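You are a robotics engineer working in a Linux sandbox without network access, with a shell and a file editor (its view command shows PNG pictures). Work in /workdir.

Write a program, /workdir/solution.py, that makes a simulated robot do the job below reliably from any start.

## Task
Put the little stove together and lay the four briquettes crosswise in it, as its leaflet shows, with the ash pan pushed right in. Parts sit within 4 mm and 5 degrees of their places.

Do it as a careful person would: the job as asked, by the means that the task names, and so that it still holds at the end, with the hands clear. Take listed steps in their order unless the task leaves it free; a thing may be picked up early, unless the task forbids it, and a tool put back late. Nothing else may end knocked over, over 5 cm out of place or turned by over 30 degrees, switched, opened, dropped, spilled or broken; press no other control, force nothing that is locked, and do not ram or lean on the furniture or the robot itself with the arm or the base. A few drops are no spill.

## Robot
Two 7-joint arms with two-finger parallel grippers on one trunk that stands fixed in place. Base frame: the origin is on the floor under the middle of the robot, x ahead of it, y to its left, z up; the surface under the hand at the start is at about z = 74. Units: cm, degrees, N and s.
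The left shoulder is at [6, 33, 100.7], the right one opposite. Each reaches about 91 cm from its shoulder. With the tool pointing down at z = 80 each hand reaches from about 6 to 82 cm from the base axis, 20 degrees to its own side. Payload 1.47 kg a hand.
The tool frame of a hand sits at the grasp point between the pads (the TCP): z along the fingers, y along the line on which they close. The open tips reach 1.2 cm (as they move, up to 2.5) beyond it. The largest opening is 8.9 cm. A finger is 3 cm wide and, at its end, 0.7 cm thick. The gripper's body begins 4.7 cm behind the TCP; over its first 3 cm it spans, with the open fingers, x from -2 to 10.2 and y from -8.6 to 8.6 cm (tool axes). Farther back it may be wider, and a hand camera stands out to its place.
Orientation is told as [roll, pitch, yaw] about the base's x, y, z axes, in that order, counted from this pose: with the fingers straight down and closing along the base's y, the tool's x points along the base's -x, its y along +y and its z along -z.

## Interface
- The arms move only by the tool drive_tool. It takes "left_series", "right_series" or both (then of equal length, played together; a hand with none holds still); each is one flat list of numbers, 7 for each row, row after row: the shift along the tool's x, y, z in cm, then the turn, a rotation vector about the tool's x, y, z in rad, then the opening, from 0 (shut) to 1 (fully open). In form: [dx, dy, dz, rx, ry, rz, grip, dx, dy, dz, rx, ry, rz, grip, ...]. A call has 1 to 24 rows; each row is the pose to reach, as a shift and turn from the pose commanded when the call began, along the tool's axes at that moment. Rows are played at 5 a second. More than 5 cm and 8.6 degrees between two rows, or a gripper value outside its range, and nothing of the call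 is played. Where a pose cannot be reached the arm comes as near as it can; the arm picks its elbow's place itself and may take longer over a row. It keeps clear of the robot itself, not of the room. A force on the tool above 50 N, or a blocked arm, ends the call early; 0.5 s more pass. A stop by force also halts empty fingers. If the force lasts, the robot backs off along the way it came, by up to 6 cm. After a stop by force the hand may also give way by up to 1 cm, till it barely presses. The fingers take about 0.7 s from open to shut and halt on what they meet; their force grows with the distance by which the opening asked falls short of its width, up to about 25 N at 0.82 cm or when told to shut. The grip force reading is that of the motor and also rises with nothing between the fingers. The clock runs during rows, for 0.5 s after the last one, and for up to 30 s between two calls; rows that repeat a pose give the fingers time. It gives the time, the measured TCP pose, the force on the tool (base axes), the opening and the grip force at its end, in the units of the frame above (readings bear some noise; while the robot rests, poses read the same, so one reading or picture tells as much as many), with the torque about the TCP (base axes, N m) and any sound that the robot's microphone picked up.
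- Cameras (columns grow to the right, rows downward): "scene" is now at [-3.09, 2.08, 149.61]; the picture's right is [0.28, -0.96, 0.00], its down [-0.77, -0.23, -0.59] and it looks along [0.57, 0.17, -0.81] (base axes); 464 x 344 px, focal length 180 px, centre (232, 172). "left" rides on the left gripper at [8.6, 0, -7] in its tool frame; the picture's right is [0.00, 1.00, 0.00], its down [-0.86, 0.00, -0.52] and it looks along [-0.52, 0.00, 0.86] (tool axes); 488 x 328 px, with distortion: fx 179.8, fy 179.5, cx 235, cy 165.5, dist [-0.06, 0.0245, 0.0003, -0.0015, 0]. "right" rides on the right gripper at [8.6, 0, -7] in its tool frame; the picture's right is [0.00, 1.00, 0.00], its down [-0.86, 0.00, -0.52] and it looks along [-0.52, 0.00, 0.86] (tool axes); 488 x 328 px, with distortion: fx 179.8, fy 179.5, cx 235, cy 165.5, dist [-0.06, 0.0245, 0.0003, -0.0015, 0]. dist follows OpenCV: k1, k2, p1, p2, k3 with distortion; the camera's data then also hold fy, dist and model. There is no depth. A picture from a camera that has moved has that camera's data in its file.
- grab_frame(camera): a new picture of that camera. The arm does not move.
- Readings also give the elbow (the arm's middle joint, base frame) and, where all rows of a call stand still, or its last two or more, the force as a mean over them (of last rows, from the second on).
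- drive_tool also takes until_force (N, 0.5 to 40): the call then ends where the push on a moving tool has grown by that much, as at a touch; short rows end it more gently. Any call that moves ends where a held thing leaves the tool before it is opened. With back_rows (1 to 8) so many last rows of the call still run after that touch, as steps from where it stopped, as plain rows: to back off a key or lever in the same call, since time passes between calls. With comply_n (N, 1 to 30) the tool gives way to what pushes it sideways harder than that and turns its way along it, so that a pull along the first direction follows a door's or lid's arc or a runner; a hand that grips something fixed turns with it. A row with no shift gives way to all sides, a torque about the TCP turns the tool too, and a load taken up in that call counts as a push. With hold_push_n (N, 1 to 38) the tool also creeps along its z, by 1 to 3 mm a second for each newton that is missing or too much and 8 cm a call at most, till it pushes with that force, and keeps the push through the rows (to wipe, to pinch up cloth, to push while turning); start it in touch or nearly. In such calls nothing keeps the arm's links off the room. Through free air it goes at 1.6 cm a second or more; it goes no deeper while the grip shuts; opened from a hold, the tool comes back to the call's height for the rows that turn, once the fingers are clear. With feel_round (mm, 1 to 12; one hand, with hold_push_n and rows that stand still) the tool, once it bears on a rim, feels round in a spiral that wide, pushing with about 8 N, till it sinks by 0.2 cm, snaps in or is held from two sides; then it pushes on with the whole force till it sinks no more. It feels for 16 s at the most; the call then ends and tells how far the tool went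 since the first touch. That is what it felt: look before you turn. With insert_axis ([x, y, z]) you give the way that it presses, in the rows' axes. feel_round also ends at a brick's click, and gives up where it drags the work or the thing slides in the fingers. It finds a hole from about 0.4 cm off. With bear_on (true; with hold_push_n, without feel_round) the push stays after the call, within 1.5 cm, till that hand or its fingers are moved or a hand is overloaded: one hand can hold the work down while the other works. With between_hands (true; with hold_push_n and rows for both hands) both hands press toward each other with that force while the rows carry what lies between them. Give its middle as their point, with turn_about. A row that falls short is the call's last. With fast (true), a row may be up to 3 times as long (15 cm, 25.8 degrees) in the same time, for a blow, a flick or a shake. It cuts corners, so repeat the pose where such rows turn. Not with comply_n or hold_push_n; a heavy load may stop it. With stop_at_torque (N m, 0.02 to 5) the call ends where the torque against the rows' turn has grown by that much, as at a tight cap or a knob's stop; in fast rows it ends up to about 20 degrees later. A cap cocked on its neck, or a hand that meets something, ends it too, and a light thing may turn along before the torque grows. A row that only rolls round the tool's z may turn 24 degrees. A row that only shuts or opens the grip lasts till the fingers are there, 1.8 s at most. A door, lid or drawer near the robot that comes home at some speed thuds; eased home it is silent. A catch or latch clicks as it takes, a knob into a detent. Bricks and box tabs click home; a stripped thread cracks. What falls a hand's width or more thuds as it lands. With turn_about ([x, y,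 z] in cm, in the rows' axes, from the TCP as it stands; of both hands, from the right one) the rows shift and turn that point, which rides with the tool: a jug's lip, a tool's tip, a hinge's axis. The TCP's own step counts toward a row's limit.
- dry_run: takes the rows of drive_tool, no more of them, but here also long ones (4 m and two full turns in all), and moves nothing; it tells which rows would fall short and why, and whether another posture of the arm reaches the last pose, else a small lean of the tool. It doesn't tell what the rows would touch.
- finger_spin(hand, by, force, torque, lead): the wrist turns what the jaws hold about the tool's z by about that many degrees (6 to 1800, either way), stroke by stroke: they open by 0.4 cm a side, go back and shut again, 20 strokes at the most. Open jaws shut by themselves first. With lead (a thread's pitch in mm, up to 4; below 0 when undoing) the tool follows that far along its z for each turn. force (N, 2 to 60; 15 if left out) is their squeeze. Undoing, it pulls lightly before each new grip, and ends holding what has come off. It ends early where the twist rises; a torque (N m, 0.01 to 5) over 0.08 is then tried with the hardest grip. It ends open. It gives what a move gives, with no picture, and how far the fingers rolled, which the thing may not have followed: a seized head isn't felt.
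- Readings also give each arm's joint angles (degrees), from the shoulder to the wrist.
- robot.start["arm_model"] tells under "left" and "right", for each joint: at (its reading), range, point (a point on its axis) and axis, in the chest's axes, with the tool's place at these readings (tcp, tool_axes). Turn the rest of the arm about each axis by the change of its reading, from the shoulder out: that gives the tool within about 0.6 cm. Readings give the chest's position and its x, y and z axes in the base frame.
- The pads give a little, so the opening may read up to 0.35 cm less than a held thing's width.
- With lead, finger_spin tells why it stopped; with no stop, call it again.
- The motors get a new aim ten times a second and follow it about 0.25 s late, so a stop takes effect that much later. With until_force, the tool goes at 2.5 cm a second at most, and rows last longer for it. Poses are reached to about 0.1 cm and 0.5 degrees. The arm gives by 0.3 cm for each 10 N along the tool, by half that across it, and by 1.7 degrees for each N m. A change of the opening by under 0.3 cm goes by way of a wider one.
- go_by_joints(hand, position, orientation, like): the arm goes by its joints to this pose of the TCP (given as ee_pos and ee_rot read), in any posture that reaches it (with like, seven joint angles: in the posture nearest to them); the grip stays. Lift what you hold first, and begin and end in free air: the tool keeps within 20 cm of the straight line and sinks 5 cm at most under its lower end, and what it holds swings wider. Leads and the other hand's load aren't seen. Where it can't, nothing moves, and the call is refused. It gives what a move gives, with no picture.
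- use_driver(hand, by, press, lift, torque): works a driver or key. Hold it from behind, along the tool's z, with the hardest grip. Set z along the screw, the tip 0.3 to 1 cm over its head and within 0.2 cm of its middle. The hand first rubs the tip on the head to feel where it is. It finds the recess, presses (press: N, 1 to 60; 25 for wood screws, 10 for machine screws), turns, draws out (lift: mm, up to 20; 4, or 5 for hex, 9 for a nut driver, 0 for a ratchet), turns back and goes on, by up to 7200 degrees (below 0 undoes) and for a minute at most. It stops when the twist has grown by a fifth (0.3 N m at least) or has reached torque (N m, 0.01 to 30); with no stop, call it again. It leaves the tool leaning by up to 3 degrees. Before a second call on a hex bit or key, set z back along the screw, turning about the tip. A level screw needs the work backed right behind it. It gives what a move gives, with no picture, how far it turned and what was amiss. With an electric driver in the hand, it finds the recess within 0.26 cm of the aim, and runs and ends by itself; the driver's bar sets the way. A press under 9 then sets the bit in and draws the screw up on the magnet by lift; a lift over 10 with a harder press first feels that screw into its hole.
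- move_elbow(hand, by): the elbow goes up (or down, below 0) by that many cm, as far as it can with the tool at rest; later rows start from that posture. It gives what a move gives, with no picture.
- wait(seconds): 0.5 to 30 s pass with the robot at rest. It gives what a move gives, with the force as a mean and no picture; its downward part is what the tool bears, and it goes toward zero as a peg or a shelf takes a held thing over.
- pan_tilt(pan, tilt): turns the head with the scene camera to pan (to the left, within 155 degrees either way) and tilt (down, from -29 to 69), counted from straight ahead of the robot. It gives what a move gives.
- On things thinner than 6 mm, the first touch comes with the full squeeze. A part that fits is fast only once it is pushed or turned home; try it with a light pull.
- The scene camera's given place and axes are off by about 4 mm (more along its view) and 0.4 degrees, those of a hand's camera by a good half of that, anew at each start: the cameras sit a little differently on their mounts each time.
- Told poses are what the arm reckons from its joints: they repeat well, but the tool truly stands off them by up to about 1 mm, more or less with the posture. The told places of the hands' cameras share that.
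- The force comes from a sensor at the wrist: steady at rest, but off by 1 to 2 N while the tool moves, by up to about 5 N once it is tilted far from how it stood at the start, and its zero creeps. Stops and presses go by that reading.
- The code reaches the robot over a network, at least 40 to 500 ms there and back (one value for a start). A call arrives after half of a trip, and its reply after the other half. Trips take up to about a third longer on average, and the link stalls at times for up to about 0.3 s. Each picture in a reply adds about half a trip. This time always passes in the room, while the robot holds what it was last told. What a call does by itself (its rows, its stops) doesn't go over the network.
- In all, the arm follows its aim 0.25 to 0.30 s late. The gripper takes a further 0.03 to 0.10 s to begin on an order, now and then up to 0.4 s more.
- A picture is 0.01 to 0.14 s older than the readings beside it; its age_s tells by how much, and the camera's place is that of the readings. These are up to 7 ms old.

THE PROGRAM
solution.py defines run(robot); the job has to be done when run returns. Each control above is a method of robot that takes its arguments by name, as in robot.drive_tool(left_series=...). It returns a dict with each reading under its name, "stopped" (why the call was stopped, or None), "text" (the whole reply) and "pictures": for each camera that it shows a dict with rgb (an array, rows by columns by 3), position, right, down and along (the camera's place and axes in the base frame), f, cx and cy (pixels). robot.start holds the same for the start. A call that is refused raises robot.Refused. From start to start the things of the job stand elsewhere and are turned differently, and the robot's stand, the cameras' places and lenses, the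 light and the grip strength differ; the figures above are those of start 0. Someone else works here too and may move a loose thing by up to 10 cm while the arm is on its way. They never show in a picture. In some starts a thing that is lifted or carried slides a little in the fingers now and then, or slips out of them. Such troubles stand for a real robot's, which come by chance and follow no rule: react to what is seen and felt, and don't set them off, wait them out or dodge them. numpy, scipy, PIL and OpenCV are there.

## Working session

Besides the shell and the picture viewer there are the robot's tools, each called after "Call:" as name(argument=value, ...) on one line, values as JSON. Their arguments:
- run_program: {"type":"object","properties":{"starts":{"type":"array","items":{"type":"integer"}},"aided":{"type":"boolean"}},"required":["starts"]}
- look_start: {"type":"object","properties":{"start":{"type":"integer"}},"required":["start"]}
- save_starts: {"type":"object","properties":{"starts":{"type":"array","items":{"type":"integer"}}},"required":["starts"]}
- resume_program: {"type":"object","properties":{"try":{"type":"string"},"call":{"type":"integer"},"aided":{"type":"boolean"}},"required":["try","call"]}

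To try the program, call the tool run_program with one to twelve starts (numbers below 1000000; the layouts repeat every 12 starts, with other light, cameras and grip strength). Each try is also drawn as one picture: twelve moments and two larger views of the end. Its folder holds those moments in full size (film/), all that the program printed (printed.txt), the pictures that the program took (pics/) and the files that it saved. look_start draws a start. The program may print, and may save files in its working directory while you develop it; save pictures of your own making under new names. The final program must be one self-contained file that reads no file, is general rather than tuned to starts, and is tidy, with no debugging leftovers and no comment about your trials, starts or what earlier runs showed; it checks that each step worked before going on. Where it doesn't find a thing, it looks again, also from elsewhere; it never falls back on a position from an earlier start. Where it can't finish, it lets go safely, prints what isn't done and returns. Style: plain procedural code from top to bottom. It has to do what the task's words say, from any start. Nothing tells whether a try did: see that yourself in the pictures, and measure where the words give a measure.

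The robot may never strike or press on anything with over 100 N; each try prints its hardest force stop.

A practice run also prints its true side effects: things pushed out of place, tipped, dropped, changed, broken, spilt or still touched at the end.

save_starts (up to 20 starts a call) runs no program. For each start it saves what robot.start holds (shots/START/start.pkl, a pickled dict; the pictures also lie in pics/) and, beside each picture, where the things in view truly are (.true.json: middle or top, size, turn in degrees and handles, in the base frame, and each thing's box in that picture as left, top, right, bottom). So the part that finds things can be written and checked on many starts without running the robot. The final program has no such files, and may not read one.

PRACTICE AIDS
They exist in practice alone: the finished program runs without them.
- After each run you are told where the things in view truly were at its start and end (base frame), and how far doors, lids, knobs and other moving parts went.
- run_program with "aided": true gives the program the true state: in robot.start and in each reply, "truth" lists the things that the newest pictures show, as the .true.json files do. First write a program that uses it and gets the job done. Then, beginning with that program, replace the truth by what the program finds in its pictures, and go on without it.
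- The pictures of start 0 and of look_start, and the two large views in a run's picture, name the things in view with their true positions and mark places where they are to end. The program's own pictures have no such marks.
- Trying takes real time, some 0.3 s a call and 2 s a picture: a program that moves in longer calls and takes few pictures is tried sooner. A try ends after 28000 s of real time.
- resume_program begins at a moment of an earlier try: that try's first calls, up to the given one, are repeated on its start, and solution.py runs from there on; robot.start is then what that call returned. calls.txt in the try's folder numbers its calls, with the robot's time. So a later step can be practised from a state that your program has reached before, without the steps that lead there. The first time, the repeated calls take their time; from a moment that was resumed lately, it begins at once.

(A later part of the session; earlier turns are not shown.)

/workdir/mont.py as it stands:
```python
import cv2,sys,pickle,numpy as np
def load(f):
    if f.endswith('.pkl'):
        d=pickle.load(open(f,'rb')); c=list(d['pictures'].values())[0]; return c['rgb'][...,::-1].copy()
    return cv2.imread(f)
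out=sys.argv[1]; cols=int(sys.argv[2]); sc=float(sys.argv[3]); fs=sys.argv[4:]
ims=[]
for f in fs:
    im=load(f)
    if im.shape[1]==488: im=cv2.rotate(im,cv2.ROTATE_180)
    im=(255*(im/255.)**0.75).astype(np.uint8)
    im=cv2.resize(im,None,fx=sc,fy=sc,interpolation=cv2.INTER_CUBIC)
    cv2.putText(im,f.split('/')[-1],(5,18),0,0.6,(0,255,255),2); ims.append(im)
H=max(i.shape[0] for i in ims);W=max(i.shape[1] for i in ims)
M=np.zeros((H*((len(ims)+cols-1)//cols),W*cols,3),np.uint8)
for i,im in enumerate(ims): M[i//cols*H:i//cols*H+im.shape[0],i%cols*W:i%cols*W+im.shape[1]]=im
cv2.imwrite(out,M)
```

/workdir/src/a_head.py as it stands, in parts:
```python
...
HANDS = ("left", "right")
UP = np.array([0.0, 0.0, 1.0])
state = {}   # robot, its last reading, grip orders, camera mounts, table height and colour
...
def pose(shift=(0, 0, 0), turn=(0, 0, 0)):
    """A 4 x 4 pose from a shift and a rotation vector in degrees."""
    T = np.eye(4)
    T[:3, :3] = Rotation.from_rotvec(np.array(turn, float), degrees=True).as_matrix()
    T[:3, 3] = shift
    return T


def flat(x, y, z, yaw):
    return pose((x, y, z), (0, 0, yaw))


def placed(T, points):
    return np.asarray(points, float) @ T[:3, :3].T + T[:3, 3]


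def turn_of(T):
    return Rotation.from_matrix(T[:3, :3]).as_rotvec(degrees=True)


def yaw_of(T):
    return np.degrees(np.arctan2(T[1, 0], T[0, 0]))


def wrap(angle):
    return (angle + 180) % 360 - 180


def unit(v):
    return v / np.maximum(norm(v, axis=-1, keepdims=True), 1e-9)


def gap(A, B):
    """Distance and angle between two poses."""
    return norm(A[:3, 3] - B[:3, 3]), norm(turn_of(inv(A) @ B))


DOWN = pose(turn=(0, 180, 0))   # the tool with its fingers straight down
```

View /workdir/pics/a.png

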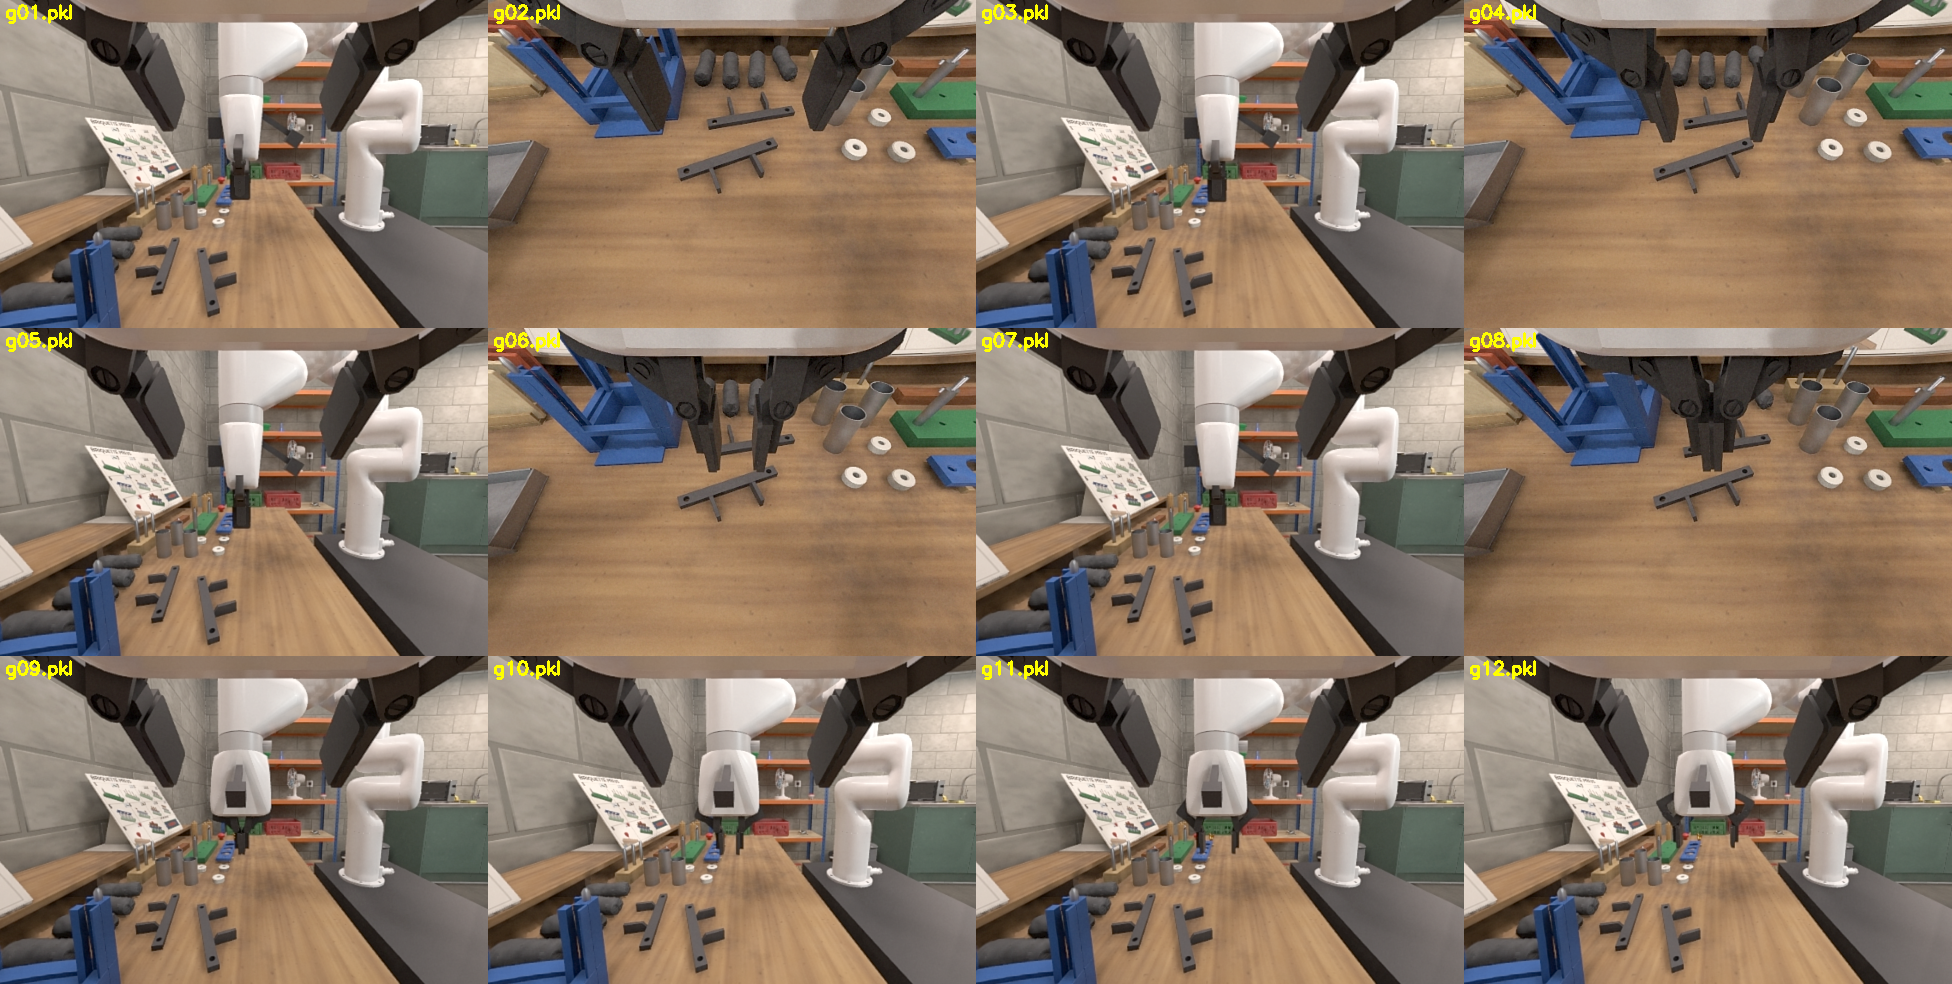

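```bash
cd /workdir && python3 -c "
import pickle,numpy as np
from scipy.spatial.transform import Rotation as R
for i in range(1,16):
    r=pickle.load(open(f'runs/005_start1/g{i:02d}.pkl','rb'));d=r['state'];h=list(r['pictures'])[0]
    T=R.from_euler('xyz',d[h+'_ee_rot'],degrees=True).as_matrix()@np.diag([-1,1,-1]);c=r['pictures'][h]
    print(h,np.round(T.T@(c['position']-d[h+'_ee_pos']),2),np.round(T.T@c['along'],4),np.round(T.T@c['right'],4),d['chest position'],c['position'],d[h+'_ee_pos'],list(r.keys()))
"; grep -n "at \[" runs/004_start8/printed.txt | head -40 | cut -c1-120;  python3 -c "
import pickle,numpy as np
for i in range(1,36):
    r=pickle.load(open(f'runs/004_start8/v{i:02d}.pkl','rb'));c=list(r['pictures'].values())[0]
    Rc=np.array([c['right'],c['down'],c['along']]).T
    CAMR=np.array([[0,1,0],[-0.856,0,-0.517],[-0.517,0,0.856]]).T
    print(i,np.round(c['position']-Rc@CAMR.T@[8.6,0,-7],2),end='; ')
"
```

```text
left [ 8.52 -0.06 -7.04] [-5.171e-01 -2.000e-04  8.560e-01] [-1.e-03  1.e+00 -3.e-04] [0.02, -0.01, 100.68] [ 39.93  20.05 100.07] [39.98, 9.25, 102.43] ['stopped', 'text', 'taken', 'pictures', 'state']
right [ 8.61 -0.02 -7.05] [-5.173e-01 -1.000e-04  8.558e-01] [-0.e+00  1.e+00  2.e-04] [0.02, -0.01, 100.68] [ 33.34 -12.04  99.01] [41.96, -12.0, 91.98] ['stopped', 'text', 'taken', 'pictures', 'state']
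left [ 8.53 -0.06 -7.04] [-5.171e-01 -2.000e-04  8.560e-01] [-1.e-03  1.e+00 -3.e-04] [0.02, -0.01, 100.68] [ 39.93  20.05 100.06] [39.98, 9.25, 102.43] ['stopped', 'text', 'taken', 'pictures', 'state']
right [ 8.61 -0.02 -7.05] [-5.173e-01 -1.000e-04  8.558e-01] [1.e-04 1.e+00 2.e-04] [0.02, -0.01, 100.68] [ 33.34 -12.04  99.01] [41.96, -12.0, 91.98] ['stopped', 'text', 'taken', 'pictures', 'state']
left [ 8.52 -0.06 -7.04] [-5.171e-01 -2.000e-04  8.560e-01] [-1.1e-03  1.0e+00 -2.0e-04] [0.02, -0.01, 100.68] [ 39.93  20.05 100.07] [39.98, 9.25, 102.43] ['stopped', 'text', 'taken', 'pictures', 'state']
right [ 8.61 -0.03 -7.05] [-5.173e-01 -1.000e-04  8.558e-01] [-0.e+00  1.e+00  2.e-04] [0.02, -0.01, 100.68] [ 33.34 -12.04  99.01] [41.96, -11.99, 91.98] ['stopped', 'text', 'taken', 'pictures', 'state']
left [ 8.53 -0.06 -7.04] [-5.171e-01 -3.000e-04  8.560e-01] [-1.1e-03  1.0e+00 -2.0e-04] [0.02, -0.01, 100.68] [ 39.93  20.05 100.06] [39.98, 9.25, 102.43] ['stopped', 'text', 'taken', 'pictures', 'state']
right [ 8.61 -0.03 -7.05] [-5.173e-01 -1.000e-04  8.558e-01] [1.e-04 1.e+00 1.e-04] [0.02, -0.01, 100.68] [ 33.34 -12.04  99.01] [41.96, -11.99, 91.98] ['stopped', 'text', 'taken', 'pictures', 'state']
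left [ 8.52 -0.06 -7.04] [-5.171e-01 -3.000e-04  8.560e-01] [-1.1e-03  1.0e+00 -2.0e-04] [0.02, -0.01, 100.68] [ 39.93  20.05 100.07] [39.98, 9.25, 102.43] ['stopped', 'text', 'taken', 'pictures', 'state']
left [ 8.53 -0.06 -7.04] [-5.171e-01 -2.000e-04  8.560e-01] [-1.e-03  1.e+00 -3.e-04] [0.02, -0.01, 100.68] [ 39.93  20.05 100.06] [39.98, 9.25, 102.43] ['stopped', 'text', 'taken', 'pictures', 'state']
left [ 8.52 -0.06 -7.04] [-5.171e-01 -2.000e-04  8.560e-01] [-1.e-03  1.e+00 -3.e-04] [0.02, -0.01, 100.68] [ 39.93  20.05 100.07] [39.98, 9.25, 102.43] ['stopped', 'text', 'taken', 'pictures', 'state']
left [ 8.52 -0.06 -7.04] [-5.171e-01 -2.000e-04  8.560e-01] [-1.e-03  1.e+00 -3.e-04] [0.02, -0.01, 100.68] [ 39.93  20.05 100.07] [39.98, 9.25, 102.43] ['stopped', 'text', 'taken', 'pictures', 'state']
left [ 8.52 -0.07 -7.04] [-5.171e-01 -2.000e-04  8.560e-01] [-1.e-03  1.e+00 -3.e-04] [0.02, -0.01, 100.68] [ 39.92  20.05 100.07] [39.98, 9.25, 102.43] ['stopped', 'text', 'taken', 'pictures', 'state']
left [ 8.53 -0.07 -7.04] [-5.171e-01 -2.000e-04  8.560e-01] [-1.e-03  1.e+00 -3.e-04] [0.02, -0.01, 100.68] [ 39.92  20.05 100.06] [39.98, 9.25, 102.43] ['stopped', 'text', 'taken', 'pictures', 'state']
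left [ 8.53 -0.06 -7.04] [-5.171e-01 -3.000e-04  8.560e-01] [-1.e-03  1.e+00 -2.e-04] [0.02, -0.01, 100.68] [ 39.93  20.05 100.06] [39.98, 9.25, 102.43] ['stopped', 'text', 'taken', 'pictures', 'state']
1:right at [ 55.01 -15.   108.07] [-0.1, 0.1, 0.1] err [0.01 0.   0.07] 0.2 [77.8, 20.7, -71.1, 86.7, 19.5, 86.7, -173.5
2:right at [ 83.04 -12.16 103.9 ] [0.0, -37.8, -0.3] err [-0.04 -0.16  0.2 ] 0.4 [40.1, 50.9, -44.2, 56.5, 29.2, 45.7, -
3:right at [ 86.85 -11.99 104.06] [0.4, -39.7, -0.3] err [-1.24  0.01 -0.19] 0.8 [24.0, 67.1, -39.8, 21.0, 28.5, 57.2, -
4:right at [ 88.15 -19.99 104.18] [-0.4, -40.5, 0.4] err [ 0.06  0.01 -0.07] 0.3 [21.0, 55.8, -26.9, 41.8, 18.6, 45.5, -
5:right at [85.08 -5.   98.85] [-0.1, -38.3, 0.1] err [-0.01 -0.    0.01] 0.1 [29.6, 66.6, -28.0, 28.3, 12.3, 51.7, -158
6:right at [ 84.58 -17.98  91.99] [0.3, -23.5, -0.1] err [-0.09  0.02  0.01] 0.3 [19.0, 63.0, -20.2, 37.7, 15.3, 57.9, -
7:right at [ 84.17 -13.36  92.01] [0.1, -23.9, -0.1] err [ 0.41 -9.36 -0.31] 1.3 [19.2, 71.9, -19.9, 20.7, 13.5, 65.2, -
8:right at [ 60.06 -15.   107.91] [0.2, -0.1, 0.1] err [ 0.06  0.   -0.09] 0.2 [27.7, 19.9, -12.4, 73.3, 4.3, 87.1, -164
9:right at [ 54.54 -11.96  95.68] [-0.1, 31.2, -0.1] err [-0.   -0.06  0.12] 0.1 [24.2, 41.2, -9.8, 60.0, 15.0, 109.4, -
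10:right at [48.44 -5.86 93.5 ] [-0.1, 31.2, -0.1] err [-0.1   0.04 -0.06] 0.1 [31.1, 32.4, -7.3, 77.8, 16.2, 99.0, -157
11:right at [ 48.52 -17.9   93.54] [0.1, 31.3, 0.0] err [-0.02  0.   -0.02] 0.2 [25.5, 23.7, -12.7, 91.0, 11.7, 96.6, -1
12:right at [ 60.54 -17.98  93.6 ] [-0.1, 31.0, -0.1] err [-1.   -0.08  0.04] 0.2 [14.1, 62.7, -8.4, 25.2, 13.9, 122.8, 
13:right at [ 60.39 -17.01  93.55] [0.0, 30.9, 0.0] err [-1.150e+00 -1.111e+01 -1.000e-02] 0.2 [14.7, 63.5, -7.8, 23.9, 
14:right at [ 46.16 -11.92  93.95] [0.1, -6.9, 0.0] err [-0.   -0.02 -0.11] 0.2 [39.0, -5.6, -9.8, 129.4, -5.5, 50.1, -1
15:right at [ 41.84 -11.95  90.8 ] [0.1, -32.5, 0.2] err [ 0.03 -0.05  0.12] 0.3 [28.2, -18.3, 4.8, 155.1, -46.6, 21.4, 
16:right at [ 44.21 -18.41  94.32] [0.0, -19.6, 45.0] err [ 0.01  0.09 -0.03] 0.3 [81.2, -43.2, -60.4, 145.8, -42.6, 46.
17:right at [ 46.58 -20.32  94.4 ] [0.5, -20.3, 61.9] err [-1.81  1.36 -0.16] 13.5 [113.7, -104.8, -60.0, 134.3, -80.8, 
18:right at [ 46.49 -20.4   94.26] [0.5, -21.5, 62.4] err [-1.1   3.82  5.19] 26.4 [119.3, -115.6, -54.5, 135.0, -86.6, 
19:right at [ 46.51 -20.42  94.36] [0.5, -21.3, 62.4] err [-0.93  4.42 -3.78] 12.9 [119.4, -115.3, -54.4, 134.8, -86.4, 
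20:right at [ 62.96 -32.83  89.62] [0.5, 30.4, 1.4] err [-0.38  0.17  0.06] 1.4 [164.1, -79.0, -83.0, 29.5, -81.1, 132.3
21:right at [ 63.39 -32.91  79.61] [0.4, 31.3, 0.3] err [0.05 0.09 0.05] 0.4 [158.9, -88.3, -84.9, 38.7, -81.7, 124.0, -
22:right at [ 59.1  -33.06  81.39] [-0.3, -8.9, -0.4] err [-0.06 -0.06  0.01] 0.6 [112.5, -98.4, -79.1, 116.4, -99.7, 97
23:right at [ 56.7  -30.04  84.29] [0.3, -14.1, -45.0] err [-0.01  0.07 -0.03] 0.3 [118.1, -94.3, -76.2, 121.0, -100.9, 
24:right at [ 70.64 -29.85  82.59] [-2.8, 15.7, -10.7] err [-4.3   0.15  0.52] 13.3 [169.4, -85.0, -81.1, 25.5, -91.4, 1
25:right at [ 45.01 -35.02 107.88] [-0.3, -0.3, -0.2] err [ 0.01 -0.02 -0.12] 0.5 [114.7, -82.5, -44.3, 108.5, -63.8, 12
26:left at [ 49.94  30.09 107.97] [0.1, 0.1, 0.1] err [-0.06  0.09 -0.03] 0.2 [-54.2, -12.7, 51.7, 106.3, 9.9, 81.9, 175
27:left at [57.7  27.82 80.68] [0.1, 31.0, -0.2] err [ 0.16 -0.18  0.12] 0.3 [-144.8, -58.5, 129.9, 73.1, 35.7, 98.0, 16
28:left at [53.51 27.99 80.71] [-0.1, -10.9, 0.0] err [-0.08 -0.01 -0.08] 0.3 [-105.5, -30.3, 113.3, 132.8, 51.0, 33.1, 
29:left at [52.41 29.8  81.55] [-0.5, -21.0, -50.5] err [-0.01 -0.01  0.02] 0.3 [-124.9, -15.5, 125.0, 136.2, 58.0, 34.2
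30:left at [50.91 31.81 92.43] [-0.6, 3.8, -50.6] err [-0.    0.08  0.01] 0.4 [-103.8, -3.8, 105.5, 122.5, 1.3, 59.5, 13
31:left at [58.26  9.51 89.74] [-8.5, 29.9, -5.7] err [-0.18  0.8   0.1 ] 1.6 [-136.6, -71.5, 100.8, 47.2, 74.2, 125.5, 
32:left at [48.98  8.56 85.9 ] [-5.6, -17.8, -4.6] err [ 0.04  0.02 -0.11] 0.3 [-68.3, -82.4, 81.7, 131.0, 91.6, 77.5, 1
33:left at [51.41 13.53 86.51] [1.0, -20.9, -64.4] err [ 0.06 -0.03 -0.  ] 0.2 [-83.5, -73.5, 81.6, 128.6, 92.8, 87.9, 8
34:left at [50.59 15.01 95.6 ] [0.9, -3.4, -64.2] err [-0.06  0.1   0.08] 0.4 [-87.2, -72.5, 70.9, 112.8, 69.6, 98.9, 91
35:left at [66.04 17.66 91.23] [-4.6, 18.0, -26.1] err [-9.7  -1.84  2.67] 27.8 [-155.8, -74.0, 98.4, 20.1, 73.7, 120.6,
36:left at [64.9  19.51 87.14] [0.2, -29.8, -0.2] err [-0.04  0.01 -0.06] 0.2 [-95.1, -85.9, 85.4, 115.3, 100.3, 66.9, 1
37:left at [66.82 25.45 89.67] [0.2, -21.6, -50.0] err [-0.05 -0.    0.  ] 0.3 [-119.0, -72.9, 85.8, 100.2, 94.1, 90.6, 
38:left at [72.05 26.78 88.29] [-0.2, -25.3, -89.6] err [ 0.05  0.04 -0.03] 0.4 [-147.2, -72.9, 96.2, 65.5, 93.9, 104.6,
39:left at [71.97 28.51 98.61] [0.2, -3.6, -89.8] err [-0.03  0.03  0.06] 0.3 [-148.4, -69.1, 85.0, 49.3, 80.5, 108.2, 7
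1 [ 83.06 -12.11 103.96]; 2 [ 86.95 -12.13 104.  ]; 3 [ 88.2  -19.97 104.24]; 4 [85.1  -4.95 98.91]; 5 [ 84.63 -17.95  92.04]; 6 [ 84.25 -13.34  92.04]; 7 [ 54.64 -11.94  95.72]; 8 [48.52 -5.85 93.53]; 9 [ 48.65 -17.92  93.62]; 10 [ 60.63 -17.92  93.64]; 11 [ 60.46 -16.95  93.55]; 12 [ 46.22 -11.84  94.04]; 13 [ 41.86 -11.91  90.85]; 14 [ 44.28 -18.39  94.4 ]; 15 [ 46.63 -20.27  94.46]; 16 [ 46.55 -20.36  94.31]; 17 [ 46.56 -20.37  94.38]; 18 [ 63.05 -32.76  89.63]; 19 [ 63.41 -32.92  79.58]; 20 [ 59.14 -32.96  81.36]; 21 [ 56.82 -30.03  84.33]; 22 [ 70.74 -30.09  82.56]; 23 [57.59 27.92 80.5 ]; 24 [53.55 28.03 80.76]; 25 [52.49 29.85 81.62]; 26 [50.94 31.88 92.47]; 27 [58.33  9.57 89.79]; 28 [49.01  8.64 85.97]; 29 [51.41 13.57 86.59]; 30 [50.64 15.02 95.63]; 31 [66.06 17.73 91.26]; 32 [64.94 19.6  87.21]; 33 [66.86 25.58 89.78]; 34 [72.05 26.84 88.35]; 35 [71.95 28.51 98.64]; 
```

```bash
cd /workdir && cat > src/d_motion.py <<'EOF'


# ---------------------------------------------------------------- arms

SHOULDER = {"left": np.array([6.0, 33.0, 100.7]), "right": np.array([6.0, -33.0, 100.7])}
SIDE = {"left": 1, "right": -1}


def call(control, **arguments):
    state["reading"] = getattr(state["robot"], control)(**arguments)
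    return state["reading"]


def tool_pose(hand):
    T = pose(state["reading"][hand + "_ee_pos"])
    T[:3, :3] = Rotation.from_euler("xyz", state["reading"][hand + "_ee_rot"], degrees=True).as_matrix()
    return T @ DOWN


def opening(hand):
    return state["reading"][hand + "_opening"]


def bearing(hand, point):
    out = point - SHOULDER[hand]
    return np.degrees(np.arctan2(out[1], out[0]))


def lean_and_yaw(T):
    """Splits a tool's orientation into a yaw followed by a lean about a level axis."""
    axis = np.cross(-UP, T[:3, 2])
    lean = unit(axis) * np.degrees(np.arctan2(norm(axis), -T[2, 2]))
    return lean, yaw_of(pose(turn=-lean) @ T @ DOWN)


def posture(hand, T):
    """With the elbow up: the cm that the arm could still stretch, and the roll of its last joint."""
    out = T[:3, 3] - 24.7 * T[:3, 2] - SHOULDER[hand]
    along = unit(out - T[:3, 2] * (out @ T[:3, 2]))
    return 64.9 - norm(out - 7.6 * along), np.degrees(np.arctan2(along @ T[:3, 1], along @ T[:3, 0]))


def in_reach(hand, T):
    """The pose, leant toward the shoulder as far as the arm needs it."""
    axis = unit(np.cross(T[:3, 3] - SHOULDER[hand], UP))
    for lean in range(0, 50, 2):
        leant = pose(T[:3, 3], lean * axis) @ pose(-T[:3, 3]) @ T
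        if posture(hand, leant)[0] > 1.5:
            break
    return leant


def rows_between(hand, A, B, roll, step):
    """Poses from A to B; the tool turns the way round that the last joint allows."""
    (lean_a, yaw_a), (lean_b, yaw_b) = lean_and_yaw(A), lean_and_yaw(B)
    turn = wrap(yaw_b - yaw_a)
    roll += turn - bearing(hand, B[:3, 3]) + bearing(hand, A[:3, 3])
    extra = -360 * np.sign(roll) * (abs(roll) > 180 and abs(turn) > 15)
    degrees = abs(turn + extra) + norm(lean_b - lean_a)
    count = int(np.ceil(max(norm(B[:3, 3] - A[:3, 3]) / step, degrees / min(8.0, 2.5 * step + 1), 1)))
    rows = [pose(A[:3, 3] + s * (B[:3, 3] - A[:3, 3]), lean_a + s * (lean_b - lean_a))
            @ flat(0, 0, 0, yaw_a + s * (turn + extra)) @ DOWN for s in np.arange(1, count + 1) / count]
    return rows, roll + extra


def move(hand, *poses, step=4.0, width=None, **options):
    """Drives the tool through the poses. Returns why it was stopped, or None."""
    if width is not None:
        state["grip"][hand] = float(np.clip(width / FULL_OPENING, 0, 1))
    rows, at = [], tool_pose(hand)
    roll = SIDE[hand] * state["reading"][hand + "_joint angles"][6]
    for T in poses:
        more, roll = rows_between(hand, at, T, roll, step)
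        rows, at = rows + more, T
    origin = tool_pose(hand)
    for chunk in np.array_split(np.array(rows), int(np.ceil(len(rows) / 24))):
        series = [[*R[:3, 3], *np.radians(turn_of(R)), state["grip"][hand]] for R in inv(origin) @ chunk]
        stopped = call("drive_tool", **{hand + "_series": np.ravel(series).tolist()}, **options)["stopped"]
        if stopped:
            return stopped
        origin = chunk[-1]
    return None


def set_grip(hand, width):
    state["grip"][hand] = float(np.clip(width / FULL_OPENING, 0, 1))
    call("drive_tool", **{hand + "_series": [0, 0, 0, 0, 0, 0, state["grip"][hand]] * 3})
EOF
cat > exp5.py <<'EOF'

import pickle
FULL_OPENING=8.89
def viewpoint(hand, point, distance, roll, pitch=20):
    T = flat(0, 0, 0, bearing(hand, point) + 180 + roll) @ pose(turn=(0, pitch, 0)) @ DOWN
    T[:3, 3] = point - placed(T, np.array([8.6, 0, -7]) + distance * np.array([-0.34, 0, 0.94]))
    return in_reach(hand, T)
def park(hand):
    s=SIDE[hand]
    call('go_by_joints',hand=hand,position=[36,s*55,106],orientation=[0,0,wrap(180+s*36)],like=[-36,-20,0,120,0,80,0])
    print(hand,state['reading'][hand+'_joint angles'],state['reading'][hand+'_ee_pos'],state['reading']['time_s'])
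def run(robot):
    state.update(robot=robot,reading=robot.start,grip={'left':1,'right':1})
    V=[]
    for h in HANDS: park(h)
    for h in HANDS:
        s=SIDE[h]
        for x,y,roll in ((44,32,-60),(66,38,0),(62,10,60)):
            T=viewpoint(h,np.array([x,s*y+3,74.]),36,s*roll)
            r=move(h,T)
            print(h,r,np.round(gap(T,tool_pose(h)),2),state['reading'][h+'_joint angles'],np.round(posture(h,T),1),np.round(T[:3,3],1))
            V.append((h,robot.grab_frame(camera=h)['pictures'][h],{k:v for k,v in state['reading'].items() if k!='pictures'}))
        move(h,flat(36,s*55,106,180+s*36)@DOWN)
    pickle.dump(V,open('survey.pkl','wb'))
EOF
cat src/a_head.py src/d_motion.py exp5.py > solution.py
```

```text
(no output)
```

Call:
run_program(starts=[0])

```text
start 0: the program ran to its end; ended at 41 s after 16 calls; force stops 0; side effects: none; picture: runs/007_start0/film.png
truly, at the start (base frame, cm): stove frame middle [67.8, -1.0, 81.5], turned -95.0 degrees; ash pan middle [43.0, 5.4, 75.8], turned -88.0 degrees; grate middle [53.6, 32.6, 74.8], turned 162.0 degrees; test briquette middle [74.2, -14.2, 75.7], turned 6.0 degrees; test briquette middle [72.5, -20.2, 75.7], turned -176.0 degrees; test briquette middle [72.0, -25.9, 75.7], turned 0.0 degrees; test briquette middle [74.7, -32.4, 75.7], turned -170.0 degrees; narrow clay tile middle [66.9, 29.5, 79.0], turned -90.0 degrees; narrow clay tile middle [70.3, 29.5, 79.0], turned -90.0 degrees; wide clay tile middle [73.7, 29.5, 79.0], turned -90.0 degrees; wide clay tile middle [77.1, 29.5, 79.0], turned -90.0 degrees; pot rest middle [41.2, -17.4, 75.0], turned -117.0 degrees; pot rest middle [61.8, -23.7, 75.0], turned -176.0 degrees; press pipe middle [58.5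, -40.5, 77.7], turned -90.0 degrees; press pipe middle [66.5, -40.0, 77.7], turned -90.0 degrees; address label middle [59.5, 75.5, 81.5], turned -90.0 degrees
truly, at the end (base frame, cm): stove frame middle [67.8, -1.0, 81.5], turned -95.0 degrees; ash pan middle [43.0, 5.4, 75.8], turned -88.0 degrees; grate middle [53.6, 32.6, 74.8], turned 162.0 degrees; test briquette middle [74.2, -14.2, 75.7], turned 6.0 degrees; test briquette middle [72.5, -20.2, 75.7], turned -176.0 degrees; test briquette middle [72.0, -25.9, 75.7], turned 0.0 degrees; test briquette middle [74.7, -32.4, 75.7], turned -170.0 degrees; narrow clay tile middle [66.9, 29.5, 79.0], turned -90.0 degrees; narrow clay tile middle [70.3, 29.5, 79.0], turned -90.0 degrees; wide clay tile middle [73.7, 29.5, 79.0], turned -90.0 degrees; wide clay tile middle [77.1, 29.5, 79.0], turned -90.0 degrees; pot rest middle [41.2, -17.4, 75.0], turned -117.0 degrees; pot rest middle [61.8, -23.7, 75.0], turned -176.0 degrees; wrapped briquette middle [42.0, 63.7, 75.9], turned 4.0 degrees; ejector disc middle [50.0, -49.5, 74.8], turned -90.0 degrees; wrapped briquette middle [42.0, 71.1, 75.9], turned 2.0 degrees
left [-34.4, -20.8, -1.7, 122.4, -0.4, 78.4, 0.2] [36.0, 55.01, 105.98] 3.7
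right [-34.7, -20.8, -1.4, 122.4, -0.5, 78.5, 0.2] [35.96, -55.04, 105.94] 7.8
left None [0.05 0.33] [-9.5, -28.2, -11.3, 139.7, 15.6, 64.4, -83.1] [ 30.8 -69.4] [ 40.9  39.8 100.5]
left None [0.1  0.15] [-14.1, 0.0, 6.4, 117.5, 0.1, 42.4, -0.1] [20.7  0. ] [ 60.3  40.2 100.5]
left None [0.14 0.05] [10.7, 13.9, 23.7, 97.7, -27.2, 66.2, 84.3] [13.7 66.4] [ 57.6   9.3 100.5]
right None [0.11 0.14] [-5.4, -27.3, -6.9, 139.1, 18.0, 64.8, -85.0] [30.7 69.4] [ 41.7 -34.3 100.5]
right None [0.11 0.36] [-12.3, -1.2, 10.3, 118.8, 0.8, 42.2, -0.6] [21.2  0. ] [ 60.2 -34.8 100.5]
right None [0.22 0.35] [15.3, 18.9, 25.3, 91.5, -29.5, 68.6, 84.5] [ 11.7 -66.3] [ 57.3  -3.7 100.5]
```

```bash
cd /workdir && ls runs/007_start0/pics | head -20; python3 mont.py pics/a.png 3 1.2 $(ls runs/007_start0/pics/*.png | grep -v "000_")
```

```text
000_left.json
000_left.png
000_right.json
000_right.png
000_scene.json
000_scene.png
005_left.json
005_left.png
008_left.json
008_left.png
010_left.json
010_left.png
014_right.json
014_right.png
017_right.json
017_right.png
019_right.json
019_right.png
```

View /workdir/pics/a.png

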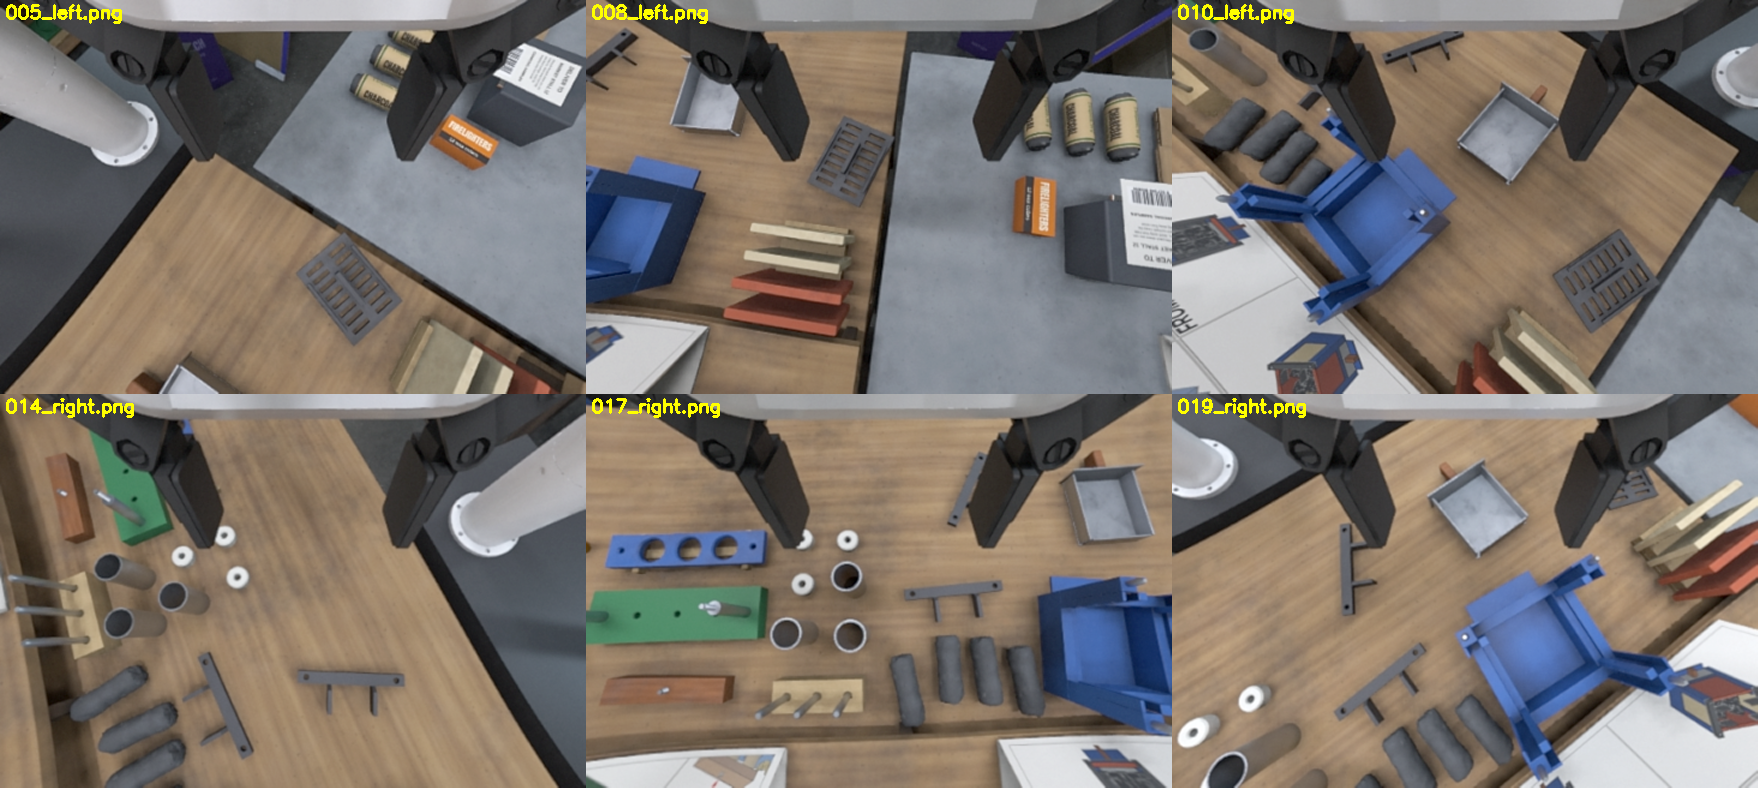

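```bash
cd /workdir && sed -i 's/((44,32,-60),(66,38,0),(62,10,60))/((42,22,-60),(68,31,0),(62,6,60))/; /print(/d' exp5.py && cat src/a_head.py src/d_motion.py exp5.py > solution.py
```

```text
(no output)
```

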